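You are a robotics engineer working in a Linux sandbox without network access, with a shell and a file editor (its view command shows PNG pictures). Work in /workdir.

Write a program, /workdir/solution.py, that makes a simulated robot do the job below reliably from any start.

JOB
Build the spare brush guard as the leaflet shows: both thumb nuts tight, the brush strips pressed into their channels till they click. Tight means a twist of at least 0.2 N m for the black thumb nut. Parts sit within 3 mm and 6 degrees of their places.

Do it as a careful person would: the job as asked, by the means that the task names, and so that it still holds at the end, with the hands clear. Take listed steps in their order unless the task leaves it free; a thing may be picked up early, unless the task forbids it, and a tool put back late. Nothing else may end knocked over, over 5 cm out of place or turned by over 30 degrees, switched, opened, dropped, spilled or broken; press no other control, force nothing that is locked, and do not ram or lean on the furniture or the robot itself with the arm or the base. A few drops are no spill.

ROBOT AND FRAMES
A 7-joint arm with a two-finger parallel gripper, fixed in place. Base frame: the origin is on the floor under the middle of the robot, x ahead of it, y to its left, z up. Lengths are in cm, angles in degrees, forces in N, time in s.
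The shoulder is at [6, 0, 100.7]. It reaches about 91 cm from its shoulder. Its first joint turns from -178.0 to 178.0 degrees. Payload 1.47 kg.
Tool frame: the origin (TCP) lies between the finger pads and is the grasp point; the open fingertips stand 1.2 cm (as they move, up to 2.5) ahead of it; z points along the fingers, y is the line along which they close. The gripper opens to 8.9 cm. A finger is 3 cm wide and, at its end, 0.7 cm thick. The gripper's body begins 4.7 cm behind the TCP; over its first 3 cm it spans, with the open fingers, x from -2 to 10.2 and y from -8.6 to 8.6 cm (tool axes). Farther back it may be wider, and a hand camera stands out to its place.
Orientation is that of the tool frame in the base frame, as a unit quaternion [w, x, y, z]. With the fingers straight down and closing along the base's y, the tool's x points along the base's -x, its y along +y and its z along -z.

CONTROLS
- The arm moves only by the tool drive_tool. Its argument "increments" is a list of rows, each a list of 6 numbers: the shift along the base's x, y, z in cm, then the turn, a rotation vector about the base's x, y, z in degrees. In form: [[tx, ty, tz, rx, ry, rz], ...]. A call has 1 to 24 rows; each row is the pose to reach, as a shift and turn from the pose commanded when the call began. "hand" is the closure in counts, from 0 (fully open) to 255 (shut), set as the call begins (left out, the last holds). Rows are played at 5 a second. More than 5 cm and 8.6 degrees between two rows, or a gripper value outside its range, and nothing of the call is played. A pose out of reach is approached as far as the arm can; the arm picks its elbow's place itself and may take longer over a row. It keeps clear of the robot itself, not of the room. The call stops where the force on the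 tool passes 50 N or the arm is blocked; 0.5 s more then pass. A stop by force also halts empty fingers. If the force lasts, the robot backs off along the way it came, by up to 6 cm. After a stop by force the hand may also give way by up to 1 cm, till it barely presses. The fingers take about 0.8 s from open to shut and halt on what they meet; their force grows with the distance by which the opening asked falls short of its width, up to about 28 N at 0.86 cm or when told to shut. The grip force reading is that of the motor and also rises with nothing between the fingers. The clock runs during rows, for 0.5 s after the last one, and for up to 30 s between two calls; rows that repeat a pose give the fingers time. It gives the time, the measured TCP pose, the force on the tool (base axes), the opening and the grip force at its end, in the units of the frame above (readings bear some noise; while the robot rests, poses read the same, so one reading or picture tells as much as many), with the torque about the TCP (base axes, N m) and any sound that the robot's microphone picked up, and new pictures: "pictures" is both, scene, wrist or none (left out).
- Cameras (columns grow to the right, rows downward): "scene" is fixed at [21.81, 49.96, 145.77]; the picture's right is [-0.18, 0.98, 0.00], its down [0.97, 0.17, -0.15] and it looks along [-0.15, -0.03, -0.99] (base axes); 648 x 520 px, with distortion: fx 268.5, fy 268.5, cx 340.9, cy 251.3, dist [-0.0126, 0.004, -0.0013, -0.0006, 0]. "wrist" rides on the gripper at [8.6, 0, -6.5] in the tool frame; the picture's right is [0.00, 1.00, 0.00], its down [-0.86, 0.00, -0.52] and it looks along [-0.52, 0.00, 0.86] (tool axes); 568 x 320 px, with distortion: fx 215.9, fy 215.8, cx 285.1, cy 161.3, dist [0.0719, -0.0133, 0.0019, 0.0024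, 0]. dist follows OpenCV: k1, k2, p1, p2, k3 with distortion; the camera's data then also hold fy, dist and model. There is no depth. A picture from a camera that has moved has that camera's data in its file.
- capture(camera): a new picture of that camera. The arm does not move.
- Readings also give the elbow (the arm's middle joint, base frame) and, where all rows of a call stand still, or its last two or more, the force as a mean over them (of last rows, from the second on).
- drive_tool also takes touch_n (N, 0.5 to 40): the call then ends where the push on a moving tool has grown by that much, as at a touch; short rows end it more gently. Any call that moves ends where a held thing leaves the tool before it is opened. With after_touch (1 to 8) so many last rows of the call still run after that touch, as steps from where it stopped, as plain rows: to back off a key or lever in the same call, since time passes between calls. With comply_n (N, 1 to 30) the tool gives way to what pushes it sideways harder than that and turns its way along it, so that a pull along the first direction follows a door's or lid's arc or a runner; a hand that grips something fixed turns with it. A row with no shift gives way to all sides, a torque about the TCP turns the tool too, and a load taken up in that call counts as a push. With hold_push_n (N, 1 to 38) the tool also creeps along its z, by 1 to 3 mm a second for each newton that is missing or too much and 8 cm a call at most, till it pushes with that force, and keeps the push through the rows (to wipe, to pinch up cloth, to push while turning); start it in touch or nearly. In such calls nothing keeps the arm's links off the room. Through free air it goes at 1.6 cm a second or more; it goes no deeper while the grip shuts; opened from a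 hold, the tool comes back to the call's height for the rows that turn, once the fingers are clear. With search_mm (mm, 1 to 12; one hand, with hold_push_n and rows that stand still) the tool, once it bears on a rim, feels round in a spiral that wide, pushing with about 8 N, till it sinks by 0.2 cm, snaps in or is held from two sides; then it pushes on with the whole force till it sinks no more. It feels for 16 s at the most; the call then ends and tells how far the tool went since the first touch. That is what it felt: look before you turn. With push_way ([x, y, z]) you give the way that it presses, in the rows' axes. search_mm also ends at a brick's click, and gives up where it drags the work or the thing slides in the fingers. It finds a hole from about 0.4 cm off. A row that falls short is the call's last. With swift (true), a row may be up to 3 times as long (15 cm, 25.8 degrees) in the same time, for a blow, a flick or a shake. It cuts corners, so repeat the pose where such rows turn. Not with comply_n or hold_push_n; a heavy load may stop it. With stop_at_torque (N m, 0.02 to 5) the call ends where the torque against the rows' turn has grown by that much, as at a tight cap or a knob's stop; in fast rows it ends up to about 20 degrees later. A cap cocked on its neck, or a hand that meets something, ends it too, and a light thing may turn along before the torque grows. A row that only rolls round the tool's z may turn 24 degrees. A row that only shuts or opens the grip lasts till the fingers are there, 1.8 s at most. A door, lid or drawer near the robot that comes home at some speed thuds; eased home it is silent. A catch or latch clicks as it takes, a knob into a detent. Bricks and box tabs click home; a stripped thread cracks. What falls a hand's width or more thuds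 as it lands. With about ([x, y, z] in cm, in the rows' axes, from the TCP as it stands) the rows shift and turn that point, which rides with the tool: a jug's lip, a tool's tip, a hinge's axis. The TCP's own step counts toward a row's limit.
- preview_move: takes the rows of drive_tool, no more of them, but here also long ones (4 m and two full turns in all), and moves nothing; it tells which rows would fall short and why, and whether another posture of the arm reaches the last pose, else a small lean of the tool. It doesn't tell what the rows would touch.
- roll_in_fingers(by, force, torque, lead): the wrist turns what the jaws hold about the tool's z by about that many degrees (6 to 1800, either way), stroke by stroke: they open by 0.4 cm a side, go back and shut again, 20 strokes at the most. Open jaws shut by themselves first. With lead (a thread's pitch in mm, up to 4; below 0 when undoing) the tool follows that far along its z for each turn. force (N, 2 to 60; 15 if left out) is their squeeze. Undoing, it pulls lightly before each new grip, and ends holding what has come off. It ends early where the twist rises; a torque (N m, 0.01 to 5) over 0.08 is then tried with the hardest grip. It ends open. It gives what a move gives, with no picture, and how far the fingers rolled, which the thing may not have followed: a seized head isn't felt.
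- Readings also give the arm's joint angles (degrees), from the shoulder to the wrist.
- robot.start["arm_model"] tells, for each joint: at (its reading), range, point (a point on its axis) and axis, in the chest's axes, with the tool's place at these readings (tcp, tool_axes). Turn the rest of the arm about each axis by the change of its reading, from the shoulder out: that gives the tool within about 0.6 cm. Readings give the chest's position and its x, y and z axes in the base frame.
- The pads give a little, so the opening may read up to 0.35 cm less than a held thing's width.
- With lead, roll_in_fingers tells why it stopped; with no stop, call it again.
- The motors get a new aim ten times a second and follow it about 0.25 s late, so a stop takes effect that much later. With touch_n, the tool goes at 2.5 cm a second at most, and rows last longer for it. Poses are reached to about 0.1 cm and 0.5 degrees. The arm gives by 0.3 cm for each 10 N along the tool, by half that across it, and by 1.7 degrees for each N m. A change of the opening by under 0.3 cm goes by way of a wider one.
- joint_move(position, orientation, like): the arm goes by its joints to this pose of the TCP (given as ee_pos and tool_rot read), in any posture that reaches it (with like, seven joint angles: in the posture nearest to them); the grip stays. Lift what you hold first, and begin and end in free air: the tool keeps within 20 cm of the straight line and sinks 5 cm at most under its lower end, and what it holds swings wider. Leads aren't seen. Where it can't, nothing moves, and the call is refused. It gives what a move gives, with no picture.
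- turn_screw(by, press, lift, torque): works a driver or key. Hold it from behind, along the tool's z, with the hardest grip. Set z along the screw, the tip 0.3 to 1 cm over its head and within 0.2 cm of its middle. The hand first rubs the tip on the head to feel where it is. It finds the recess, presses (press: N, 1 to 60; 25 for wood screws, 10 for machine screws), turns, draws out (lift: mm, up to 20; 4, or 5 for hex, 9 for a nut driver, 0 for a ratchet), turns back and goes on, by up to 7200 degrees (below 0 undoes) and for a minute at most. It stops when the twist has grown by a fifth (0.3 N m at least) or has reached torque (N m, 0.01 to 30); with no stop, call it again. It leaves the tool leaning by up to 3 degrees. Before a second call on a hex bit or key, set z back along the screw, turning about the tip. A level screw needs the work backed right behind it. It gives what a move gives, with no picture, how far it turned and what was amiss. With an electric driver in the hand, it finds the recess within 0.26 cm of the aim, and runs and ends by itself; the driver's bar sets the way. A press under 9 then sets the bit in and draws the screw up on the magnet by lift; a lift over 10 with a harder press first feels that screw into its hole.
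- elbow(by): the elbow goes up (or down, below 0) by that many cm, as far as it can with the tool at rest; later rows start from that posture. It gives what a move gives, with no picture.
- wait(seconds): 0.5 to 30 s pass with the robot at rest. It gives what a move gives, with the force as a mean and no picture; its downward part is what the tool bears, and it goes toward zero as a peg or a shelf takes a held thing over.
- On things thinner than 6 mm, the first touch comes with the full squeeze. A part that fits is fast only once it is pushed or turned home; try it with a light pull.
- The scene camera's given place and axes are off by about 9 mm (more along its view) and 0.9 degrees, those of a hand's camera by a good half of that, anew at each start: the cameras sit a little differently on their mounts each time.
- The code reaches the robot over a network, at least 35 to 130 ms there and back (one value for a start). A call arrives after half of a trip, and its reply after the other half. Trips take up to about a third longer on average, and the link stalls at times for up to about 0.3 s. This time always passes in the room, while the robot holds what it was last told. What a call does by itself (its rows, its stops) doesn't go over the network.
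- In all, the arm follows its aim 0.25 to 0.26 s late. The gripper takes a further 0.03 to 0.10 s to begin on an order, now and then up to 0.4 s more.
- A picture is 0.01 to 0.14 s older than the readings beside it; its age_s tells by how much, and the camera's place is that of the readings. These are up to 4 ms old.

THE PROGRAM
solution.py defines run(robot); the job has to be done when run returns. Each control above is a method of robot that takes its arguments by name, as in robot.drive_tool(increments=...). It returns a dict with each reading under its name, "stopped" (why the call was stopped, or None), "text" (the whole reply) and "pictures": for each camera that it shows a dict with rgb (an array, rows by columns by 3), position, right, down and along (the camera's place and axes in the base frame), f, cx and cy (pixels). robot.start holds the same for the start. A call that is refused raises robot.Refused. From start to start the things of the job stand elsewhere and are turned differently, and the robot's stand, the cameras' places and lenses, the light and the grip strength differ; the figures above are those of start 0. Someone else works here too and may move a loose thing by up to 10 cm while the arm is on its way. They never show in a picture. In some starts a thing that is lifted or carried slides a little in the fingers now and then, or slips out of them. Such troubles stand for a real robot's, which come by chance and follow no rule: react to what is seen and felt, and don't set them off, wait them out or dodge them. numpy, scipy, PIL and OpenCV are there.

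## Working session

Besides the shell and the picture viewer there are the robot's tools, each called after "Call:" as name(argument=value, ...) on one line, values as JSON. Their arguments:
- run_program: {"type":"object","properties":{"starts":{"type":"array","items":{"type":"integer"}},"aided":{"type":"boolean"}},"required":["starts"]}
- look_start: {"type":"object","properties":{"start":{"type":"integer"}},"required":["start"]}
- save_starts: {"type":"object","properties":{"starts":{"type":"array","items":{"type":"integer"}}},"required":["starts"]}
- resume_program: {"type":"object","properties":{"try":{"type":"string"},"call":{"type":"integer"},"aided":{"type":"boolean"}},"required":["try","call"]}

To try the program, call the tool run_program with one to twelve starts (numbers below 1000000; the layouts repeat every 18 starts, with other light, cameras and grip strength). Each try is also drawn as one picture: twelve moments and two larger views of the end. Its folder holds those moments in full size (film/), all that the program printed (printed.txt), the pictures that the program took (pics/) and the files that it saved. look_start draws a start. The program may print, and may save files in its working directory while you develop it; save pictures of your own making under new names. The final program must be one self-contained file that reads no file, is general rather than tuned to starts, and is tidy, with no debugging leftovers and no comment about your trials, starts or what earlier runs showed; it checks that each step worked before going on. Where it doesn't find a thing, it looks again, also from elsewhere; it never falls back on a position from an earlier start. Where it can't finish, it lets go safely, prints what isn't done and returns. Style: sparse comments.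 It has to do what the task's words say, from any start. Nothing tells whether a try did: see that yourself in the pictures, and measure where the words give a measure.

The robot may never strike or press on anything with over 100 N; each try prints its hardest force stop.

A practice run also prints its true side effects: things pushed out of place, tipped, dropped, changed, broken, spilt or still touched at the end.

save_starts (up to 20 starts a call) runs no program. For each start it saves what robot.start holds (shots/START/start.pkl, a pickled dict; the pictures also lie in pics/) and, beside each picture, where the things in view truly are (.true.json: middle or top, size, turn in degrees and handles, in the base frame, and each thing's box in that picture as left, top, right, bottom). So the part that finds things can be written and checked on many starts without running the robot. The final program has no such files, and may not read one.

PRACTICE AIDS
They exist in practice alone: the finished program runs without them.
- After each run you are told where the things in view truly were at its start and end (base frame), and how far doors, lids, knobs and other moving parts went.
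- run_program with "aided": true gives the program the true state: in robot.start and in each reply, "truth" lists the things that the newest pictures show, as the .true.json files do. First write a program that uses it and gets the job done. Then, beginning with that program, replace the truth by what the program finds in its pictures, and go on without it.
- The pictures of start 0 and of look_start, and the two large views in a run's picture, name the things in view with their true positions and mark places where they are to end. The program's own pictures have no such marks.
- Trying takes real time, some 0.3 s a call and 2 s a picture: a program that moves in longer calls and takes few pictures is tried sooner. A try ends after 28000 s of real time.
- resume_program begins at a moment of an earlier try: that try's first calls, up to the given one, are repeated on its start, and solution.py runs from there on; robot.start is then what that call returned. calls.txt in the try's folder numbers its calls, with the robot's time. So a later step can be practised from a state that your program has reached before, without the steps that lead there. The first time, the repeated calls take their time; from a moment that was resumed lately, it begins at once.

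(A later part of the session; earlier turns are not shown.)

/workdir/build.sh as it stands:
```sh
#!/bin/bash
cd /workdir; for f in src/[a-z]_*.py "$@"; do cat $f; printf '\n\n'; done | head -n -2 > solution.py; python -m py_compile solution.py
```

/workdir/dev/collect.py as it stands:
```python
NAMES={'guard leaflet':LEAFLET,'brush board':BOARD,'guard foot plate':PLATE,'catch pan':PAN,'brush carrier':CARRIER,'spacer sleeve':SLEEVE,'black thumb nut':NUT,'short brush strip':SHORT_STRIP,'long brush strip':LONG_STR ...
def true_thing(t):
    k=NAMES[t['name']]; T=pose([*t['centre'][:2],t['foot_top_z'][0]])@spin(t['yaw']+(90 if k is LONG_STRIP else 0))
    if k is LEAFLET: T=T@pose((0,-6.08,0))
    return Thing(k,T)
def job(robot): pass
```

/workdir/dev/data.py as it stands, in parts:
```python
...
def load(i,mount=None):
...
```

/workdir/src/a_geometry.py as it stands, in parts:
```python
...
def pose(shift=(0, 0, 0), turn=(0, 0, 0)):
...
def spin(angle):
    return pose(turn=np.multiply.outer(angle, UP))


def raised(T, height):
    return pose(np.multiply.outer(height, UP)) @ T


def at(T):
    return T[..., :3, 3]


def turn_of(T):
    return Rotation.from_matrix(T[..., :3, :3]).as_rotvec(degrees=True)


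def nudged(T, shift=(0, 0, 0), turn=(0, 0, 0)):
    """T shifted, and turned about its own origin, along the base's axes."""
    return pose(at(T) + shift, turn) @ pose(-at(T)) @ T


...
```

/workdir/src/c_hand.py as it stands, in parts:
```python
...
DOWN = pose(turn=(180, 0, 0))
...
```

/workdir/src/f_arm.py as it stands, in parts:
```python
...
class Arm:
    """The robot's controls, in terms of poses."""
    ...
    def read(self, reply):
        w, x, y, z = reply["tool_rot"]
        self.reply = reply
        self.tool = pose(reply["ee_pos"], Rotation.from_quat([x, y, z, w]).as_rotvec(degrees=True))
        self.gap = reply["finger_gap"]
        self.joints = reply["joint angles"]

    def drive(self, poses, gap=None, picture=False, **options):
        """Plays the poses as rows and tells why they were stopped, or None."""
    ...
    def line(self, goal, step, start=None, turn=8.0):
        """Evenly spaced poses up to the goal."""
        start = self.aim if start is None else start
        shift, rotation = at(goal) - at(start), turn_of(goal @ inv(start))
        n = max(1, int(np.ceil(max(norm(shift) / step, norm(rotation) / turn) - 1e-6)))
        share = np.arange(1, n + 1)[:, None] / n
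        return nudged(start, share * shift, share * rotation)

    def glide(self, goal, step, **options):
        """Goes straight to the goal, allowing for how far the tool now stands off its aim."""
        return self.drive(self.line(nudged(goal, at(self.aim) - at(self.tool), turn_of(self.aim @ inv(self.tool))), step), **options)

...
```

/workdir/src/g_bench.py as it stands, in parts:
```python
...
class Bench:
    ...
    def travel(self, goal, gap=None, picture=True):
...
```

Call:
run_program(starts=[1,4], aided=true)

```text
start 1: the program ran to its end; ended at 892 s after 524 calls; force stops 0; side effects: none; picture: runs/015_start1/film.png
truly, at the start (base frame, cm): guard foot plate middle [37.7, 35.2, 76.6], turned 28.0 degrees; catch pan middle [21.5, 46.8, 74.8], turned 66.0 degrees; spacer sleeve middle [66.8, 12.5, 75.0], turned 58.0 degrees; spacer sleeve middle [44.3, 51.1, 75.0], turned -157.0 degrees; spacer sleeve middle [64.0, 22.0, 75.6], turned -174.0 degrees; spacer sleeve middle [56.3, 9.9, 75.6], turned 86.0 degrees; brush carrier middle [31.9, 58.3, 74.7], turned -43.0 degrees; black thumb nut middle [40.9, 20.9, 75.4], turned 79.0 degrees; black thumb nut middle [53.9, 39.5, 74.8], turned -135.0 degrees; long brush strip middle [57.9, 29.2, 77.9], turned -135.0 degrees; short brush strip middle [53.1, 26.5, 77.9], turned -45.0 degrees; short brush strip middle [60.9, 18.8, 77.9], turned -45.0 degrees; brush board middle [55.2, 20.9, 74.6], turned -45.0 degrees; guard leaflet middle [54.3, 55.7, 88.7], turned -44.0 degrees
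truly, at the end (base frame, cm): guard foot plate middle [37.6, 34.6, 76.6], turned 28.0 degrees; catch pan middle [37.6, 34.6, 76.0], turned 28.0 degrees; spacer sleeve middle [33.5, 27.9, 76.2], turned -173.0 degrees; spacer sleeve middle [29.8, 35.0, 76.2], turned 84.0 degrees; brush carrier middle [37.6, 34.6, 77.9], turned 27.0 degrees; black thumb nut middle [29.7, 35.0, 78.6], turned 55.0 degrees; black thumb nut middle [53.9, 39.5, 74.8], turned -135.0 degrees; long brush strip middle [57.9, 29.2, 77.9], turned -135.0 degrees; short brush strip middle [60.9, 18.8, 77.9], turned -45.0 degrees; guard leaflet middle [54.3, 55.7, 88.7], turned -44.0 degrees; brush board middle [55.2, 20.9, 74.6], turned -45.0 degrees
truly, parts that move: sample box left side turns from 90 (shut) to 0 (open) degrees: 0 at the start, 0 to 0 on the way, 0 at the end; sample box left front ear turns from 90 (shut) to 0 (open) degrees: -0 at the start, -0 to -0 on the way, -0 at the end; sample box left lid wing turns from 90 (shut) to 0 (open) degrees: 0 at the start, 0 to 0 on the way, 0 at the end
248 t502 TROUBLE the thumb nut does not get tight
340 t633 TROUBLE the thumb nut does not get tight
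432 t763 TROUBLE the thumb nut does not get tight
524 t892 TROUBLE the thumb nut does not get tight
GAVE UP the thumb nut does not get tight
done 6 real 973 cpu 20

start 4: the program ran to its end; ended at 1129 s after 691 calls; force stops 0; side effects: none; picture: runs/015_start4/film.png
truly, at the start (base frame, cm): guard foot plate middle [39.8, 38.1, 76.6], turned -140.0 degrees; catch pan middle [9.7, 52.3, 74.8], turned -57.0 degrees; spacer sleeve middle [21.8, 35.5, 75.0], turned 54.0 degrees; spacer sleeve middle [27.4, 28.3, 75.0], turned -3.0 degrees; spacer sleeve middle [23.0, 41.5, 75.0], turned 112.0 degrees; spacer sleeve middle [54.7, 7.1, 74.9], turned -137.0 degrees; brush carrier middle [23.3, 56.9, 74.7], turned 130.0 degrees; black thumb nut middle [58.0, 30.2, 74.8], turned 118.0 degrees; black thumb nut middle [41.2, 14.6, 75.4], turned -148.0 degrees; long brush strip middle [51.9, 28.3, 77.9], turned -133.0 degrees; short brush strip middle [47.2, 25.5, 77.9], turned -43.0 degrees; short brush strip middle [55.2, 17.9, 77.9], turned -43.0 degrees; brush board middle [49.5, 19.9, 74.6], turned -43.0 degrees
truly, at the end (base frame, cm): guard foot plate middle [39.7, 37.8, 76.6], turned -141.0 degrees; catch pan middle [39.8, 37.7, 76.0], turned 40.0 degrees; spacer sleeve middle [47.6, 39.0, 76.2], turned 112.0 degrees; spacer sleeve middle [37.0, 30.4, 76.2], turned -98.0 degrees; brush carrier middle [39.8, 37.8, 77.9], turned -141.0 degrees; black thumb nut middle [47.5, 38.9, 78.6], turned 142.0 degrees; long brush strip middle [51.9, 28.3, 77.9], turned -133.0 degrees; short brush strip middle [47.2, 25.5, 77.9], turned -43.0 degrees; short brush strip middle [55.2, 17.9, 77.9], turned -43.0 degrees; guard leaflet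 middle [52.1, 51.2, 88.7], turned -46.0 degrees; brush board middle [49.5, 19.9, 74.6], turned -43.0 degrees
truly, parts that move: sample box left back ear turns from 90 (shut) to 0 (open) degrees: 0 at the start, 0 to 0 on the way, 0 at the end
22 t44 TROUBLE the catch pan is not where it was
53 t116 TROUBLE the arm was stopped on its way: stopped in row 9: the held thing left the tool; the commanded pose is now the measured one
90 t188 TROUBLE the arm was stopped on its way: stopped in row 12: the held thing left the tool; the commanded pose is now the measured one
141 t307 TROUBLE the spacer sleeve is not where it was
150 t324 TROUBLE the spacer sleeve is not where it was
396 t708 TROUBLE the thumb nut does not get tight
492 t844 TROUBLE the thumb nut does not get tight
595 t992 TROUBLE the thumb nut does not get tight
691 t1129 TROUBLE the thumb nut does not get tight
GAVE UP the thumb nut does not get tight
done 6 real 1229 cpu 41
```

```bash
cd /workdir && cat > dev/show.py <<'E'
import pickle,sys,glob,numpy as np
from scipy.spatial.transform import Rotation as R
np.set_printoptions(precision=2,suppress=True,linewidth=200)
d=glob.glob(f'/workdir/runs/*{sys.argv[1]}_start{sys.argv[2]}')[0]
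L=pickle.load(open(d+'/log.pkl','rb'))
for rg in sys.argv[3:]:
  a,b=map(int,rg.split('-'))
  for i in range(a,min(b+1,len(L))):
    n,kw,o=L[i]; kw=dict(kw); inc=kw.pop('increments',None); kw.pop('push_way',0)
    print(i,f"t{o['time']:.1f}",n[:5] if inc is None else f'{len(inc)}x{np.round(inc[-1],1)[[2,5]]}',' '.join(f'{k[:5]}={v}' for k,v in kw.items()) if inc else '',o['ee_pos'],'F',o['ft_force'],'M',o['moment'],'g',o['finger_gap'],(o['stopped'] or '')[8:50],o.get('heard',''),o.get('the tool went since the first touch',''))
E
head -75 runs/015_start4/notes.txt; python dev/show.py 15 1 120-185
```

```text
20 t36 fill 0
20 t36 plan catch pan 0.25 [ 9.71 52.3  76.76 -0.    0.   33.84] stop None
22 t44  there catch pan False [0. 0.] 0.00 62
22 t44 TROUBLE the catch pan is not where it was
28 t54  there foot plate True [ 0.03 -0.02] 0.87 237
28 t54  there brush carrier True [ 0.03 -0.01] 0.96 289
28 t54  there catch pan False [0. 0.] 0.12 186
28 t54 found catch pan 0.95 [ 6.37 57.79 74.83] [0. 0. 1.]
28 t54 fill 0
28 t54 plan catch pan 0.26 [ 6.37 57.79 76.76 -0.    0.   33.46] stop None
30 t59  there catch pan True [-0.01 -0.04] 1.00 62
34 t66 fill 0
35 t71  in hand [-0.01 -0.   -0.05] [-0.27  0.23 -0.09] (array([0.91]), array([44.]))
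35 t71  there foot plate True [-0.02  0.02] 0.90 117
40 t94 fill 0
46 t104  there foot plate True [-0.02 -0.15] 0.95 290
46 t104 inspect catch pan 0.78 [ 0.03  0.15 -0.21] 0.67
46 t104 fill 1
46 t104 plan spacer sleeve 4.11 [23.02 41.6  76.9  -0.    0.   73.82] stop None
48 t108  there spacer sleeve True [0.03 0.  ] 0.83 60
52 t114 fill 1
53 t116 TROUBLE the arm was stopped on its way: stopped in row 9: the held thing left the tool; the commanded pose is now the measured one
61 t131  there foot plate True [-0. -0.] 0.94 487
61 t131  there spacer sleeve True [0.01 0.  ] 0.95 173
61 t131 found spacer sleeve 0.69 [28.18 39.3  74.9 ] [-0.04 -1.    0.  ]
61 t131 fill 1
61 t131 plan spacer sleeve 4.11 [27.45 28.34 76.9  -0.    0.   59.42] stop None
64 t138  there spacer sleeve True [ 0.01 -0.03] 0.80 60
68 t144 fill 1
69 t148  in hand [-0.    0.   -0.13] [ 0.   -1.18  0.  ] (array([0.79]), array([34.]))
69 t148  there foot plate True [-0.03 -0.02] 0.94 77
74 t159 fill 1
83 t175  there foot plate True [0.03 0.02] 0.89 296
83 t175 inspect spacer sleeve 0.85 [ 0.    0.   -0.05] 0.57
83 t175 fill 2
83 t175 plan spacer sleeve 2.70 [21.76 35.59 76.9  -0.    0.   73.16] stop None
85 t179  there spacer sleeve True [ 0.01 -0.01] 0.87 60
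89 t185 fill 2
90 t188 TROUBLE the arm was stopped on its way: stopped in row 12: the held thing left the tool; the commanded pose is now the measured one
98 t201  there foot plate True [-0.03  0.  ] 0.95 440
98 t201  there short brush strip True [0. 0.] 0.65 86
98 t201  there spacer sleeve True [-0.06 -0.  ] 0.68 152
98 t201 found spacer sleeve 0.65 [16.5  58.17 75.5 ] [-0.74 -0.67  0.  ]
98 t201 fill 2
98 t201 plan spacer sleeve 16.64 [ 55.6    6.38  77.07  22.32  20.04 -48.09] stop None
101 t213  there spacer sleeve True [-0.05 -0.13] 0.80 60
105 t219 fill 2
106 t224  in hand [-0.1  -0.01  0.05] [ 0.   -0.38  0.  ] (array([0.65]), array([34.]))
106 t224  there foot plate True [-0.07 -0.1 ] 0.83 78
111 t251 fill 2
117 t261  there foot plate True [-0.01 -0.11] 0.91 206
117 t261 inspect spacer sleeve 0.86 [-0.   -0.01 -0.07] 0.09
117 t261 fill 3
117 t261 plan spacer sleeve 16.57 [ 28.13  40.55  77.07 -30.     0.34  89.35] stop None
119 t266  there spacer sleeve True [-0.05 -0.01] 0.88 60
123 t273 fill 3
124 t278  in hand [-0.14 -0.01  0.07] [ 0.   -0.28 -0.  ] (array([0.65]), array([34.]))
124 t278  there foot plate True [-0.02 -0.03] 0.96 67
129 t286 fill 3
137 t298  there foot plate True [-0.05 -0.07] 0.84 295
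137 t298 inspect spacer sleeve 0.82 [ 0.12  0.06 -0.02] 0.97
137 t298 fill 4
137 t298 plan spacer sleeve 40.56 [ 16.1   58.62  77.72 -11.12 -10.06  42.13] stop (array([ 9.73, 50.82, 74.9 ]), array([0.57, 0.82, 0.  ]))
141 t307  there spacer sleeve False [0. 0.] 0.00 61
141 t307 TROUBLE the spacer sleeve is not where it was
148 t317  there foot plate True [0.12 0.06] 0.81 242
148 t317  there brush carrier True [-0.03 -0.01] 0.92 461
148 t317  there spacer sleeve False [0. 0.] 0.19 138
148 t317 found spacer sleeve 0.55 [18.4  55.71 76.3 ] [0.75 0.66 0.  ]
148 t317 fill 4
148 t317 plan spacer sleeve 16.56 [ 19.33  56.54  78.47 -19.89  22.46  41.52] stop None
150 t324  there spacer sleeve False [0. 0.] 0.08 60
150 t324 TROUBLE the spacer sleeve is not where it was
157 t335  there foot plate True [-0.02  0.01] 0.91 280
157 t335  there brush carrier True [-0.02  0.  ] 0.90 484
120 t273.6 joint  [36.91, 34.89, 90.33] F [-0.5, -0.3, -0.6] M [0.02, 0.03, 0.02] g 2.62   
121 t275.0 1x[ 0. -0.] hand=0 pictu=wrist [36.93, 34.89, 90.34] F [0.2, -0.1, 0.5] M [-0.04, 0.01, -0.01] g 8.88   
122 t277.6 joint  [37.74, 34.19, 90.32] F [0.1, 0.4, 0.0] M [-0.04, 0.0, 0.02] g 8.88   
123 t278.5 1x[ 0. -0.] hand=0 pictu=wrist [37.74, 34.18, 90.32] F [1.1, -0.4, -0.1] M [0.03, -0.03, -0.02] g 8.88   
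124 t280.5 joint  [40.93, 20.76, 83.26] F [0.9, -0.8, -0.1] M [0.02, -0.03, -0.01] g 8.88   
125 t281.9 4x[-1.7  0. ] hand=112 pictu=wrist [40.86, 20.92, 81.59] F [0.1, 0.9, 0.2] M [0.02, 0.01, -0.02] g 4.95   
126 t283.6 5x[-2.2 -0. ] touch=4 hand=155 [40.86, 20.87, 79.45] F [-0.9, 0.7, -0.6] M [-0.03, 0.02, -0.05] g 3.51   
127 t285.6 7x[-1.9  0.1] touch=4 [40.93, 20.93, 77.51] F [0.3, -0.7, -0.5] M [0.02, 0.02, 0.04] g 3.51   
128 t286.8 1x[ 0. -0.] hand=255 [40.93, 20.92, 77.51] F [-0.1, -0.4, 0.0] M [-0.03, -0.05, 0.0] g 2.44   
129 t288.0 3x[ 2. -0.]  [40.97, 20.94, 79.54] F [0.0, 0.0, -1.0] M [-0.01, 0.0, -0.01] g 2.44   
130 t291.3 13x[ 4.  -3.2] pictu=wrist [29.79, 35.41, 83.44] F [0.6, 0.6, 0.0] M [-0.01, 0.0, 0.04] g 2.44   
131 t292.8 4x[-1.  -0.1] touch=3 [29.79, 35.28, 82.44] F [0.3, 0.0, -0.2] M [-0.03, -0.01, -0.02] g 2.44   
132 t294.7 7x[-0.8 -0.1] touch=2.5 [29.89, 35.34, 82.04] F [-0.1, 0.4, 1.0] M [0.03, 0.01, 0.01] g 2.44 in row 6: the force on the tool changed by  
133 t298.2 3x[0. 0.] hold_=8 searc=4 [29.76, 35.18, 81.24] F [-0.1, 0.6, 0.2] M [0.02, 0.0, -0.01] g 2.44 in row 3: it sank and bears again, or is h  [-0.13, -0.15, -0.76]
134 t299.2 1x[ 0. -0.] hand=155 [29.77, 35.18, 81.25] F [0.5, 0.2, 0.6] M [0.03, 0.0, 0.02] g 3.52   
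135 t300.4 3x[ 3. -0.]  [29.84, 35.31, 84.31] F [0.4, 0.6, -0.8] M [-0.06, 0.0, -0.03] g 3.52   
136 t301.3 1x[ 0.9 -0. ]  [29.91, 35.15, 85.02] F [-0.7, 0.6, 0.0] M [0.01, -0.03, 0.01] g 3.52   
137 t305.4 joint  [29.82, 35.31, 85.01] F [-0.2, 0.1, -0.4] M [0.0, -0.01, 0.0] g 3.52   
138 t306.8 4x[-0.2 -0. ] hand=158 pictu=wrist [29.84, 35.31, 84.83] F [0.6, -0.2, 0.1] M [0.0, 0.03, 0.03] g 3.32   
139 t308.3 4x[-1.9 -0. ] touch=4 [29.71, 35.32, 82.84] F [-0.2, 0.1, 0.4] M [-0.01, -0.01, -0.01] g 3.32   
140 t309.9 5x[-1.5  0.2] touch=4 [29.75, 35.22, 81.56] F [0.5, 0.2, -0.1] M [-0.04, 0.02, 0.01] g 3.32   
141 t310.9 1x[ 0. -0.] hand=255 [29.75, 35.21, 81.56] F [0.1, 0.0, 0.2] M [-0.05, -0.01, 0.04] g 2.5   
142 t316.3 24x[ 0. 80.] stop_=0.3 [29.72, 35.18, 81.48] F [1.0, -0.4, 1.0] M [0.01, 0.01, 0.02] g 2.5   
143 t317.3 1x[ 0. -0.] hand=158 [29.72, 35.18, 81.48] F [-0.4, -0.7, 0.6] M [-0.02, 0.04, -0.01] g 3.4   
144 t320.5 13x[  0. -80.]  [29.82, 35.19, 81.46] F [0.0, 0.1, 0.9] M [0.02, 0.01, 0.02] g 3.4   
145 t321.7 1x[ 0. -0.] hand=255 [29.78, 35.21, 81.46] F [-0.4, -0.3, -0.2] M [0.0, 0.02, 0.03] g 2.45   
146 t327.2 24x[ 0. 80.] stop_=0.3 [29.75, 35.22, 81.38] F [-2.7, 0.3, 0.0] M [0.01, 0.06, 0.03] g 2.45   
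147 t328.2 1x[ 0. -0.] hand=158 [29.76, 35.21, 81.49] F [0.7, 0.2, -0.2] M [-0.01, 0.01, 0.0] g 3.37   
148 t331.5 13x[  0. -80.]  [29.84, 35.25, 81.47] F [0.5, 0.6, 0.8] M [-0.01, 0.02, -0.03] g 3.37   
149 t332.9 1x[ 0. -0.] hand=255 [29.79, 35.2, 81.44] F [1.3, -1.9, -0.3] M [0.01, -0.01, 0.0] g 2.48   
150 t339.1 24x[ 0. 80.] stop_=0.3 [29.77, 35.24, 81.36] F [0.2, 0.5, -1.7] M [0.0, 0.02, -0.05] g 2.48   
151 t340.9 1x[ 0. -0.] hand=158 [29.8, 35.15, 81.47] F [0.2, -0.2, -0.1] M [0.01, 0.02, -0.01] g 3.36   
152 t344.1 13x[  0. -80.]  [29.75, 35.16, 81.51] F [-0.1, -0.2, 0.3] M [0.03, 0.01, 0.01] g 3.36   
153 t345.1 1x[ 0. -0.] hand=255 [29.71, 35.17, 81.5] F [-0.2, 0.0, 1.3] M [-0.04, -0.01, 0.01] g 2.48   
154 t350.5 24x[ 0. 80.] stop_=0.3 [29.76, 35.14, 81.41] F [0.3, -0.2, 0.2] M [-0.01, -0.04, 0.0] g 2.48   
155 t351.5 1x[ 0. -0.] hand=158 [29.8, 35.15, 81.52] F [0.5, -0.2, 0.1] M [0.03, 0.02, 0.01] g 3.41   
156 t354.7 13x[  0. -80.]  [29.71, 35.2, 81.46] F [-0.1, 0.1, 0.3] M [0.02, -0.05, -0.01] g 3.41   
157 t356.1 4x[ 3.5 -0. ]  [29.67, 35.28, 84.95] F [-0.4, 0.0, 0.7] M [0.0, 0.01, 0.0] g 3.41   
158 t357.0 1x[-0.1 -0.2] hand=158 pictu=wrist [29.65, 35.24, 84.8] F [-0.5, 0.2, 0.2] M [-0.02, -0.03, 0.01] g 3.41   
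159 t358.4 4x[-1.9 -0. ] touch=4 [29.67, 35.29, 82.97] F [-0.7, -0.2, -0.3] M [0.02, 0.02, -0.03] g 3.41   
160 t360.3 6x[-1.6 -0.2] touch=4 [29.83, 35.24, 81.32] F [0.2, -0.2, 0.5] M [0.03, -0.01, -0.02] g 3.41   
161 t361.5 1x[ 0. -0.] hand=255 [29.83, 35.19, 81.32] F [0.7, -2.2, -0.4] M [-0.02, -0.03, 0.02] g 2.43   
162 t366.9 24x[ 0. 80.] stop_=0.3 [29.73, 35.23, 81.24] F [-1.9, -0.5, 0.1] M [0.07, 0.04, 0.0] g 2.43   
163 t367.9 1x[0. 0.] hand=158 [29.9, 35.21, 81.37] F [-0.1, 0.0, -0.5] M [0.0, -0.01, 0.01] g 3.36   
164 t371.3 13x[  0. -80.]  [29.89, 35.16, 81.41] F [-0.2, 0.3, 0.5] M [0.02, 0.03, 0.02] g 3.36   
165 t372.5 1x[ 0. -0.] hand=255 [29.89, 35.21, 81.41] F [-0.7, 1.1, 0.6] M [0.02, -0.01, 0.01] g 2.49   
166 t377.9 24x[ 0. 80.] stop_=0.3 [29.73, 35.26, 81.32] F [-4.7, 2.1, -0.3] M [0.01, 0.01, 0.03] g 2.49   
167 t379.4 1x[0. 0.] hand=158 [29.74, 35.25, 81.32] F [0.4, -0.2, 0.0] M [0.04, -0.04, 0.02] g 3.39   
168 t382.6 13x[  0. -80.]  [29.9, 35.23, 81.37] F [0.4, 0.0, 0.1] M [-0.03, 0.0, 0.01] g 3.39   
169 t383.8 1x[ 0. -0.] hand=255 [29.93, 35.21, 81.38] F [0.1, -1.1, 0.4] M [0.04, 0.01, 0.06] g 2.47   
170 t389.2 24x[ 0. 80.] stop_=0.3 [29.74, 35.37, 81.3] F [-2.7, 1.3, 0.0] M [0.02, -0.05, 0.03] g 2.47   
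171 t390.2 1x[0. 0.] hand=158 [29.94, 35.3, 81.39] F [0.5, -0.1, 0.4] M [0.01, 0.0, 0.01] g 3.38   
172 t393.6 13x[  0. -80.]  [29.77, 35.28, 81.31] F [0.0, -0.1, 0.2] M [0.0, -0.02, 0.01] g 3.38   
173 t394.6 1x[ 0. -0.] hand=255 [29.9, 35.19, 81.35] F [-0.1, -2.9, 0.4] M [-0.07, 0.03, 0.05] g 2.42   
174 t400.0 24x[ 0. 80.] stop_=0.3 [29.81, 35.15, 81.26] F [-1.4, -0.3, 1.1] M [0.02, -0.04, -0.01] g 2.4 in row 23: the torque grew by the amount a  
175 t401.0 1x[ 0. -0.] hand=158 [29.88, 35.11, 81.25] F [-0.4, -0.5, 0.6] M [0.01, 0.01, 0.01] g 3.33   
176 t402.5 4x[ 3.5 -0. ]  [29.8, 35.06, 84.69] F [-0.6, -0.4, 0.5] M [0.0, 0.01, 0.01] g 3.33   
177 t403.3 1x[ 0.3 -0. ]  [29.83, 35.07, 85.08] F [0.3, 0.2, 0.7] M [-0.03, 0.0, 0.01] g 3.33   
178 t408.8 joint  [29.78, 35.27, 85.05] F [-0.8, -0.5, -0.1] M [-0.01, -0.01, -0.01] g 3.33   
179 t410.3 4x[-0.2  0. ] hand=158 pictu=wrist [29.76, 35.35, 84.77] F [0.3, 0.5, 0.0] M [0.06, 0.01, 0.01] g 3.33   
180 t411.7 4x[-1.9  0. ] touch=4 [29.71, 35.24, 82.9] F [-0.5, -0.1, 0.7] M [0.0, -0.03, -0.02] g 3.33   
181 t413.5 6x[-1.5  0.1] touch=4 [29.83, 35.17, 81.37] F [0.0, -0.1, 0.1] M [0.03, 0.0, -0.02] g 3.33   
182 t414.6 1x[ 0. -0.] hand=255 [29.83, 35.18, 81.4] F [-0.2, -0.4, 0.4] M [-0.01, 0.02, -0.03] g 2.44   
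183 t415.5 24x[ 0. 80.] stop_=0.3 [29.86, 35.18, 81.39] F [0.3, 1.0, -0.8] M [0.04, -0.04, -0.03] g 2.44 in row 2: the torque grew by the amount as  
184 t416.6 1x[0. 0.] hand=158 [29.84, 35.17, 81.39] F [0.2, -0.6, -0.1] M [0.02, 0.03, 0.0] g 3.35   
185 t418.0 4x[3.5 0. ]  [29.83, 35.13, 84.88] F [-0.2, -0.5, 0.6] M [-0.01, -0.01, -0.03] g 3.35   
```

```bash
cd /workdir && sed -n 76,110p runs/015_start4/notes.txt; python dev/show.py 15 4 35-40 52-53 69-73 89-90 106-110 124-128; cat > dev/t11.py <<'E'
from data import *
rows=[]
for f in glob.glob('/workdir/runs/015*/log.pkl'):
    L=pickle.load(open(f,'rb'))
    class R: start=L[0][2]
    a=Arm(R); prev=np.zeros(6)
    for n,kw,o in L[1:]:
        a.read(o)
        if n=='joint_move':
            w,x,y,z=kw['orientation']; a.aim=pose(kw['position'],Rotation.from_quat([x,y,z,w]).as_rotvec(degrees=True)); d=99;r=0
        else:
            inc=np.array(kw['increments']); a.aim=nudged(a.aim,inc[-1,:3],inc[-1,3:]); d=norm(inc[-1,:3]); r=norm(inc[-1,3:])
        if o['stopped'] or 'hold_push_n' in kw: a.aim=a.tool; prev=None; continue
        e=np.r_[at(a.tool)-at(a.aim),turn_of(a.tool@inv(a.aim))]
        if prev is not None: rows.append(np.r_[d,r,prev,e])
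        prev=e
rows=np.array(rows)
for lo,hi,rl,rh in ((0,.01,0,1),(.01,.5,0,3),(.5,1.2,0,3),(1.2,2.5,0,3),(2.5,5,0,3),(0,.01,30,999),(5,98,0,999),(98,100,0,1)):
    m=(rows[:,0]>=lo)&(rows[:,0]<hi)&(rows[:,1]>=rl)&(rows[:,1]<rh); r=rows[m]
    print(lo,hi,m.sum(),'rms',np.sqrt((r[:,8:]**2).mean(0)),'mean',r[:,8:11].mean(0),'change',np.sqrt(((r[:,8:]-r[:,2:8])**2).mean(0)))
E
cd dev; python t11.py
```

```text
157 t335  there spacer sleeve False [0. 0.] 0.41 138
157 t335 found spacer sleeve 0.65 [30.82 30.16 74.9 ] [-0.76 -0.65  0.  ]
157 t335 fill 4
157 t335 plan spacer sleeve 25.22 [ 31.76  30.98  77.07 -19.63  22.69  40.86] stop None
159 t343  there spacer sleeve True [-0.01  0.03] 0.85 60
163 t349 fill 4
164 t354  in hand [-0.15 -0.01  0.08] [ 0.   -0.86 -0.  ] (array([0.61]), array([33.]))
164 t354  there foot plate True [-0.02 -0.01] 0.92 133
169 t360 fill 4
175 t370  there foot plate True [0.03 0.04] 0.92 249
175 t370 inspect spacer sleeve 0.89 [ 0.03 -0.01 -0.06] 0.29
175 t370 fill 5
175 t370 plan brush carrier 1.17 [ 20.17  54.29  77.28   0.     0.   -49.56] stop None
177 t375  there brush carrier True [ 0.03 -0.01] 0.89 185
181 t381 fill 5
182 t385  in hand [ 0.01 -0.02 -0.05] [-0.2  -0.04 -0.11] (array([0.94]), array([132.]))
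182 t385  there foot plate True [-0.01 -0.01] 0.95 63
187 t394 fill 5
192 t401  there brush carrier True [0.07 0.02] 0.94 304
192 t401 inspect brush carrier 0.91 [-0.   -0.   -0.04] 0.06
192 t401 fill 6
192 t401 plan thumb nut 0.78 [41.19 14.64 77.59 -0.    0.   15.91] stop None
195 t405  there thumb nut True [-0.03  0.07] 0.92 60
199 t411 fill 6
200 t416  in hand [-0.   -0.   -0.14] [ 0.   -0.42 -0.  ] (array([0.79]), array([43.]))
200 t416  there brush carrier True [ 0.01 -0.  ] 0.98 133
205 t424 fill 6
206 t426  there brush carrier True [ 0.   -0.02] 0.88 83
254 t498  there brush carrier True [0.   0.02] 0.93 85
302 t571  there brush carrier True [0.01 0.01] 0.87 83
324 t605  there brush carrier True [ 0.02 -0.02] 0.88 84
331 t615  there brush carrier True [-0.03  0.03] 0.89 84
338 t624  there brush carrier True [-0. -0.] 0.87 84
351 t644  there brush carrier True [0.04 0.  ] 0.87 84
362 t661  there brush carrier True [-0.04 -0.  ] 0.90 81
35 t70.7 23x[ 1.  96.4] pictu=wrist [39.85, 38.24, 79.7] F [-0.9, 0.4, 0.4] M [-0.03, -0.02, 0.02] g 5.6   
36 t72.2 4x[-0.9 -0. ] touch=3 [39.74, 38.29, 78.75] F [-0.1, -0.6, -0.4] M [0.0, -0.01, -0.02] g 5.6   
37 t74.3 7x[-0.8 -0.1] touch=2.5 [39.77, 38.4, 78.32] F [0.4, 0.0, 0.4] M [0.05, 0.01, -0.05] g 5.6 in row 7: the force on the tool changed by  
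38 t91.5 3x[0. 0.] hold_=8 searc=4 [39.81, 37.95, 77.75] F [-1.2, 1.9, 10.8] M [0.17, -0.06, -0.89] g 5.65   [-0.01, -0.46, -0.52]
39 t93.0 1x[0. 0.] hand=66 [39.81, 37.95, 77.75] F [0.5, 0.5, 0.1] M [-0.01, -0.01, -0.04] g 6.59   
40 t94.2 3x[3. 0.]  [39.66, 37.59, 80.11] F [-0.5, 0.7, 0.6] M [0.01, -0.01, 0.05] g 6.59   
52 t114.0 3x[2. 0.]  [23.08, 41.59, 78.91] F [0.3, 0.1, -0.6] M [0.03, -0.04, 0.01] g 1.76   
53 t116.4 16x[  4.5 100.2] pictu=wrist [36.45, 40.07, 81.34] F [1.5, -1.1, 0.9] M [0.14, 0.09, -0.02] g 0.0 in row 9: the held thing left the tool; th  
69 t148.4 19x[  4.5 114.9] pictu=wrist [47.62, 39.24, 83.3] F [0.1, -0.5, -0.9] M [-0.01, 0.0, -0.01] g 1.8   
70 t149.9 4x[-1.  -0.1] touch=3 [47.55, 39.21, 82.36] F [0.5, -1.7, -0.3] M [0.0, 0.04, 0.04] g 1.8   
71 t152.1 8x[-0.9  0.1] touch=2.5 [47.54, 39.18, 81.41] F [0.1, 0.3, -0.3] M [0.02, -0.03, -0.02] g 1.8   
72 t156.7 19x[-3.7 -0. ] touch=3 [47.6, 39.16, 78.01] F [-0.4, -0.2, 0.0] M [0.01, 0.01, 0.01] g 1.8 in row 19: the force on the tool changed b  
73 t157.7 1x[ 0. -0.] hand=175 [47.6, 39.17, 78.01] F [-0.5, 0.1, 0.5] M [-0.02, 0.01, 0.03] g 2.83   
89 t184.6 3x[2. 0.]  [21.66, 35.48, 78.83] F [-0.5, -0.1, -0.3] M [-0.01, -0.01, 0.0] g 1.78   
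90 t187.9 12x[ 4.6 -3.9] pictu=wrist [36.97, 30.47, 83.47] F [-0.6, 0.2, -0.6] M [0.01, 0.03, 0.0] g 0.01 in row 12: the held thing left the tool; t  
106 t224.0 22x[ 3.8 20.2] pictu=wrist [35.03, 31.41, 82.83] F [0.9, 0.1, -0.6] M [-0.01, -0.04, 0.0] g 1.72   
107 t225.2 3x[-0.8 -0.3] touch=3 [34.95, 31.34, 82.05] F [-0.2, 0.1, 0.1] M [-0.03, 0.04, -0.02] g 1.72   
108 t227.5 7x[-0.8  0.1] touch=2.5 [34.98, 31.31, 81.34] F [1.1, 0.0, -0.8] M [0.0, -0.04, 0.0] g 1.72 in row 7: the force on the tool changed by  
109 t248.1 3x[0. 0.] hold_=8 searc=4 [34.95, 31.22, 77.75] F [0.1, -0.3, 6.3] M [-0.08, -0.08, -0.01] g 1.72   [-0.04, -0.12, 0.0]
110 t249.5 1x[ 0. -0.] hand=175 [34.93, 31.19, 77.74] F [0.4, -0.4, 0.6] M [-0.02, 0.01, 0.0] g 2.75   
124 t278.1 24x[  1.2 -83.4] pictu=wrist [40.51, 45.93, 80.06] F [-0.2, 0.4, -0.2] M [0.03, 0.02, 0.0] g 1.76   
125 t279.4 3x[-0.8 -0.2] touch=3 [40.6, 45.89, 79.45] F [-0.4, 0.3, -0.3] M [0.03, -0.01, -0.03] g 1.76   
126 t281.6 8x[-0.9 -0.2] touch=2.5 [40.5, 45.92, 78.54] F [0.0, -0.4, -0.2] M [0.02, 0.02, 0.01] g 1.76   
127 t282.9 4x[-0.7 -0. ] touch=3 [40.5, 45.95, 77.8] F [0.4, 0.4, 0.0] M [0.02, -0.03, 0.0] g 1.76   
128 t284.3 1x[ 0. -0.] hand=175 [40.5, 45.95, 77.82] F [0.2, 0.3, 0.0] M [0.02, 0.0, -0.01] g 2.75   
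0 0.01 250 rms [0.05 0.11 0.04 0.2  0.16 0.18] mean [ 0.01 -0.08  0.  ] change [0.04 0.1  0.04 0.16 0.14 0.18]
0.01 0.5 16 rms [0.04 0.09 0.1  0.16 0.13 0.31] mean [-0.01 -0.02 -0.05] change [0.04 0.07 0.05 0.09 0.07 0.19]
0.5 1.2 34 rms [0.06 0.08 0.13 0.22 0.16 0.33] mean [-0.   -0.01 -0.02] change [0.06 0.06 0.06 0.13 0.15 0.14]
1.2 2.5 265 rms [0.07 0.06 0.06 0.17 0.14 0.2 ] mean [ 0.01 -0.01  0.  ] change [0.07 0.07 0.07 0.11 0.11 0.13]
2.5 5 134 rms [0.09 0.09 0.13 0.13 0.1  0.28] mean [ 0.01 -0.03 -0.02] change [0.07 0.08 0.1  0.11 0.09 0.18]
0 0.01 70 rms [0.07 0.12 0.06 0.21 0.21 0.18] mean [-0.04 -0.05 -0.01] change [0.08 0.13 0.06 0.23 0.27 0.25]
5 98 40 rms [0.09 0.06 0.06 0.09 0.12 0.12] mean [-0.01  0.02 -0.  ] change [0.07 0.07 0.07 0.15 0.14 0.18]
98 100 105 rms [0.04 0.03 0.04 0.14 0.12 0.15] mean [ 0.   -0.01 -0.  ] change [0.08 0.07 0.1  0.2  0.18 0.28]
```

View /workdir/runs/015_start4/film.png

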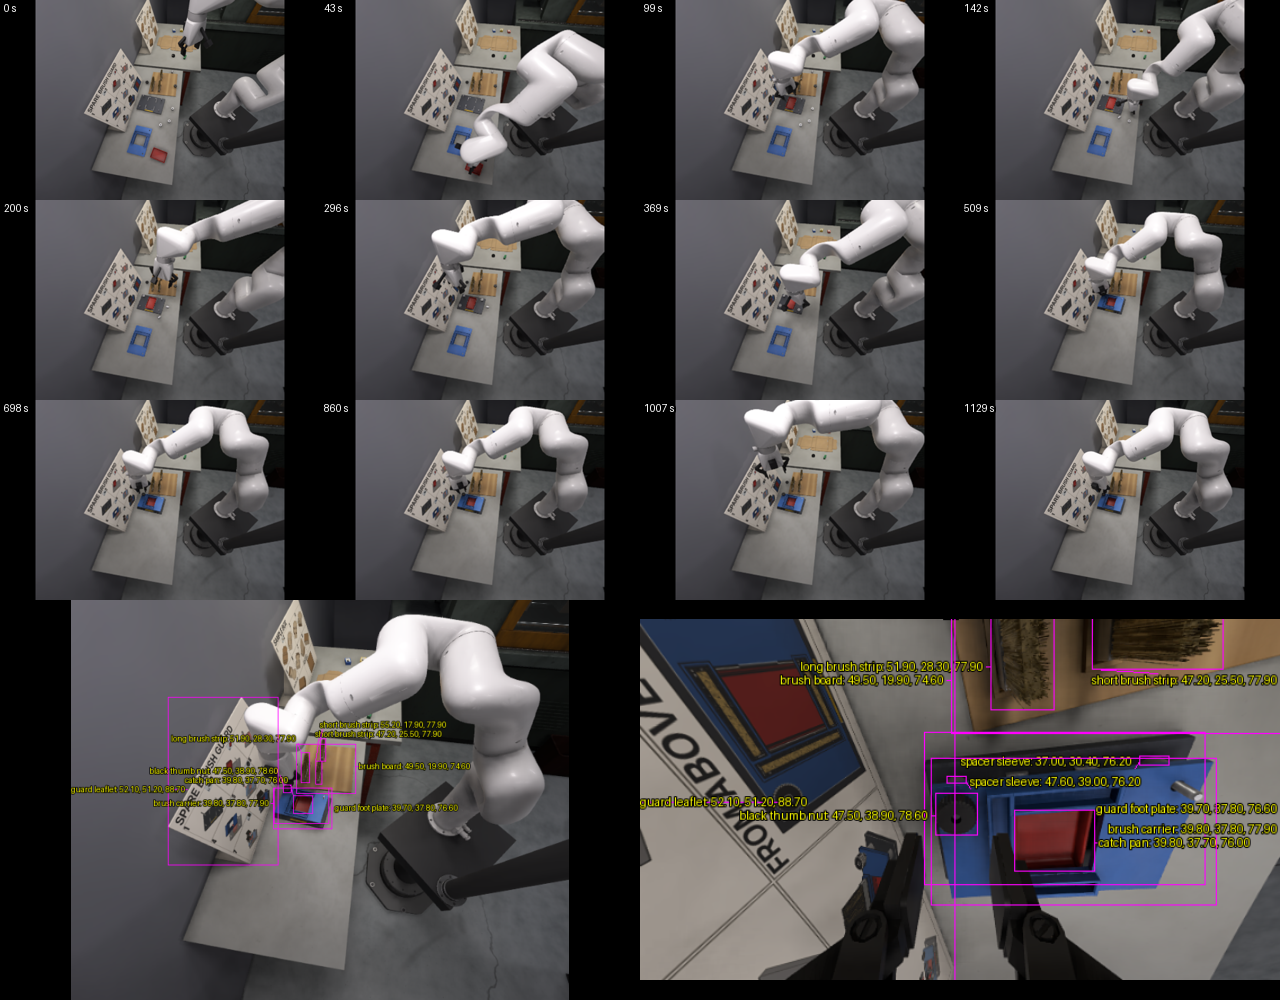

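```bash
cd /workdir && cat > dev/exp1.py <<'E'
def run(robot):
    np.set_printoptions(precision=2, suppress=True, linewidth=170)
    b=Bench(robot); a=b.arm
    G=pose((42,36,97))@spin(45)@DOWN
    b.travel(G,picture=False)
    def e(): return np.int32(np.round(100*(at(a.tool)-at(a.aim))))
    def seq(name,moves,step,**k):
        out=[e()]
        for m in moves: a.drive(a.line(nudged(a.aim,m),step),**k); out.append(e())
        print(name,' '.join(','.join(map(str,o)) for o in out))
    seq('down.1',[(0,0,-.1)]*12,1)
    seq('down.3',[(0,0,-.3)]*8,.1)
    seq('updown1',[(0,0,1),(0,0,-1)]*5,.2)
    seq('updown1 1row',[(0,0,1),(0,0,-1)]*4,2)
    seq('x.03',[(.03,0,0)]*5+[(-.03,0,0)]*5,1)
    seq('y.08',[(0,.08,0),(0,-.08,0)]*5,1)
    seq('touch.3',[(0,0,-.3)]*8,.1,touch_n=3)
    for k in range(4):
        G=raised(G,(-1)**k*2); a.drive(a.line(G,1)); out=[]
        for j in range(5):
            out.append(np.r_[at(a.tool)-at(G),norm(turn_of(a.tool@inv(G)))]); a.glide(G,1)
        print('settle',' '.join(','.join(str(int(round(100*v))) for v in o) for o in out))
E
./build.sh dev/exp1.py
```

```text
(no output)
```

Call:
run_program(starts=[1], aided=true)

```text
start 1: the program ran to its end; ended at 95 s after 92 calls; force stops 0; side effects: none; picture: runs/016_start1/film.png
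truly, at the start (base frame, cm): guard foot plate middle [37.7, 35.2, 76.6], turned 28.0 degrees; catch pan middle [21.5, 46.8, 74.8], turned 66.0 degrees; spacer sleeve middle [66.8, 12.5, 75.0], turned 58.0 degrees; spacer sleeve middle [44.3, 51.1, 75.0], turned -157.0 degrees; spacer sleeve middle [64.0, 22.0, 75.6], turned -174.0 degrees; spacer sleeve middle [56.3, 9.9, 75.6], turned 86.0 degrees; brush carrier middle [31.9, 58.3, 74.7], turned -43.0 degrees; black thumb nut middle [40.9, 20.9, 75.4], turned 79.0 degrees; black thumb nut middle [53.9, 39.5, 74.8], turned -135.0 degrees; long brush strip middle [57.9, 29.2, 77.9], turned -135.0 degrees; short brush strip middle [53.1, 26.5, 77.9], turned -45.0 degrees; short brush strip middle [60.9, 18.8, 77.9], turned -45.0 degrees; brush board middle [55.2, 20.9, 74.6], turned -45.0 degrees; guard leaflet middle [54.3, 55.7, 88.7], turned -44.0 degrees
truly, at the end (base frame, cm): guard foot plate middle [37.7, 35.2, 76.6], turned 28.0 degrees; catch pan middle [21.5, 46.8, 74.8], turned 66.0 degrees; spacer sleeve middle [66.8, 12.5, 75.0], turned 58.0 degrees; spacer sleeve middle [44.3, 51.1, 75.0], turned -157.0 degrees; spacer sleeve middle [64.0, 22.0, 75.6], turned -174.0 degrees; spacer sleeve middle [56.3, 9.9, 75.6], turned 86.0 degrees; brush carrier middle [31.9, 58.3, 74.7], turned -43.0 degrees; black thumb nut middle [40.9, 20.9, 75.4], turned 79.0 degrees; black thumb nut middle [53.9, 39.5, 74.8], turned -135.0 degrees; long brush strip middle [57.9, 29.2, 77.9], turned -135.0 degrees; short brush strip middle [53.1, 26.5, 77.9], turned -45.0 degrees; short brush strip middle [60.9, 18.8, 77.9], turned -45.0 degrees; guard leaflet middle [54.3, 55.7, 88.7], turned -44.0 degrees; brush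 board middle [55.2, 20.9, 74.6], turned -45.0 degrees
down.1 2,4,-1 5,-8,-2 4,-6,-1 3,-6,0 0,6,0 2,4,-4 2,3,-4 -1,4,-3 1,3,-5 1,3,6 3,-8,3 -11,-10,-1 -3,4,4
down.3 -3,4,4 -8,-6,6 -6,-5,13 -7,4,5 3,8,3 -5,4,-5 -5,3,-6 -4,-4,-4 -6,-3,6
updown1 -6,-3,6 4,6,3 -4,4,-5 -8,-2,-6 -6,-2,2 -3,3,8 -6,4,-6 -2,1,1 -3,-8,4 8,1,13 4,2,5
updown1 1row 4,2,5 5,-2,8 5,-14,4 11,1,-3 1,0,11 2,-6,5 6,-13,-1 0,-7,-1 3,6,3
x.03 3,6,3 -1,4,0 8,-6,-1 4,-5,-2 1,-5,-2 6,-4,0 8,-4,-1 11,-4,-1 5,-4,-2 9,-5,-2 -1,5,-2
y.08 -1,5,-2 0,-4,-2 -11,4,-3 -12,5,-2 -11,12,-2 -11,8,-12 2,3,-11 -5,6,-13 0,4,-3 -1,-3,-3 -1,-5,-2
touch.3 -1,-5,-2 1,-9,3 1,-5,1 2,-3,-6 3,-2,-2 5,-1,2 4,-3,-4 4,-1,-8 -5,-2,-7
settle -12,5,9,14 11,-2,-4,18 0,4,-2,37 1,-7,-2,45 1,8,-4,14
settle 1,2,-4,14 3,2,-1,14 -4,1,1,37 -7,-9,7,41 2,3,-1,18
settle -10,-4,1,14 2,9,0,18 1,-6,2,42 0,-2,0,41 13,-1,0,14
settle -16,-5,-13,14 5,3,5,14 11,-8,6,68 -3,3,5,37 1,4,-6,16
```

```bash
cd /workdir/dev && cat > t11.py <<'E'
from data import *
for f in glob.glob('/workdir/runs/015*/log.pkl'):
    L=pickle.load(open(f,'rb'))
    J=np.array([o['joint angles'] for _,_,o in L if norm(o['ft_force'])<1.5])
    steps=np.linspace(.11,.6,200000)
    for j in range(7):
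        v=np.unique(J[:,j]); s=abs(np.exp(2j*np.pi*v[None]/steps[:,None]).mean(1)); print(j,len(v),round(steps[s.argmax()],4),round(s.max(),2),end=' | ')
    print()
L=pickle.load(open('/workdir/runs/015_start1/log.pkl','rb'))
for i in range(137,160): print(i,L[i][2]['ee_pos'],L[i][2]['joint angles'])
E
python t11.py; head -30 ../runs/016_start1/calls.txt | cut -c1-200
```

```text
0 192 0.1457 0.09 | 1 126 0.1143 0.19 | 2 184 0.3824 0.1 | 3 124 0.114 0.21 | 4 99 0.1181 0.17 | 5 127 0.116 0.15 | 6 192 0.5337 0.16 | 
0 215 0.2921 0.14 | 1 175 0.2896 0.14 | 2 172 0.1784 0.11 | 3 181 0.1156 0.14 | 4 175 0.1128 0.12 | 5 213 0.1196 0.14 | 6 283 0.114 0.14 | 
137 [29.82, 35.31, 85.01] [44.0, 1.9, 12.0, 135.9, -0.4, 42.2, -140.0]
138 [29.84, 35.31, 84.83] [44.0, 2.1, 12.0, 135.9, -0.5, 41.9, -139.5]
139 [29.71, 35.32, 82.84] [44.0, 4.5, 12.0, 137.0, -1.4, 38.4, -138.7]
140 [29.75, 35.22, 81.56] [43.9, 6.2, 12.0, 137.7, -2.0, 36.1, -138.9]
141 [29.75, 35.21, 81.56] [44.0, 6.4, 12.0, 137.4, -2.5, 36.6, -138.3]
142 [29.72, 35.18, 81.48] [57.7, 6.3, -1.8, 137.6, 0.4, 36.2, 139.6]
143 [29.72, 35.18, 81.48] [57.7, 6.3, -1.7, 137.6, 0.4, 36.2, 139.6]
144 [29.82, 35.19, 81.46] [41.4, 6.5, 14.4, 137.6, -3.2, 36.1, -138.0]
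145 [29.78, 35.21, 81.46] [41.5, 6.5, 14.4, 137.6, -3.1, 36.0, -137.9]
146 [29.75, 35.22, 81.38] [56.2, 6.4, -0.2, 137.6, 0.3, 35.9, 139.4]
147 [29.76, 35.21, 81.49] [56.3, 6.4, -0.2, 137.4, -0.2, 36.4, 140.1]
148 [29.84, 35.25, 81.47] [32.7, 7.1, 23.0, 137.2, -4.5, 36.4, -137.0]
149 [29.79, 35.2, 81.44] [32.8, 7.0, 23.0, 137.3, -4.5, 36.5, -137.0]
150 [29.77, 35.24, 81.36] [49.9, 6.5, 6.0, 137.6, -0.8, 36.0, 140.4]
151 [29.8, 35.15, 81.47] [50.0, 6.3, 5.9, 137.6, -1.3, 36.2, 140.9]
152 [29.75, 35.16, 81.51] [33.9, 6.6, 22.0, 137.7, -4.5, 36.2, -137.0]
153 [29.71, 35.17, 81.5] [33.9, 6.6, 22.0, 137.7, -4.5, 36.2, -136.9]
154 [29.76, 35.14, 81.41] [50.6, 6.2, 5.3, 137.9, -1.0, 35.8, 140.6]
155 [29.8, 35.15, 81.52] [50.6, 6.1, 5.3, 137.8, -1.0, 35.9, 140.6]
156 [29.71, 35.2, 81.46] [34.4, 6.9, 21.5, 137.4, -4.2, 36.6, -137.5]
157 [29.67, 35.28, 84.95] [34.0, 2.1, 22.1, 135.9, -1.1, 42.4, -139.3]
158 [29.65, 35.24, 84.8] [34.1, 2.2, 22.1, 136.0, -1.2, 42.3, -139.2]
159 [29.67, 35.29, 82.97] [34.1, 4.8, 22.0, 136.7, -2.8, 39.1, -138.0]
1 3.6 s joint_move
2 4.4 s drive_tool
3 5.2 s drive_tool
4 6.0 s drive_tool
5 6.8 s drive_tool
6 7.7 s drive_tool
7 8.5 s drive_tool
8 9.3 s drive_tool
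9 10.1 s drive_tool
10 10.9 s drive_tool
11 11.7 s drive_tool
12 12.5 s drive_tool
13 13.3 s drive_tool
14 14.2 s drive_tool
15 15.4 s drive_tool
16 16.6 s drive_tool
17 17.8 s drive_tool
18 19.0 s drive_tool
19 20.2 s drive_tool
20 21.4 s drive_tool
21 22.6 s drive_tool
22 23.8 s drive_tool
23 25.4 s drive_tool
24 27.1 s drive_tool
25 28.7 s drive_tool
26 30.3 s drive_tool
27 31.9 s drive_tool
28 33.5 s drive_tool
29 35.1 s drive_tool
30 36.7 s drive_tool
```

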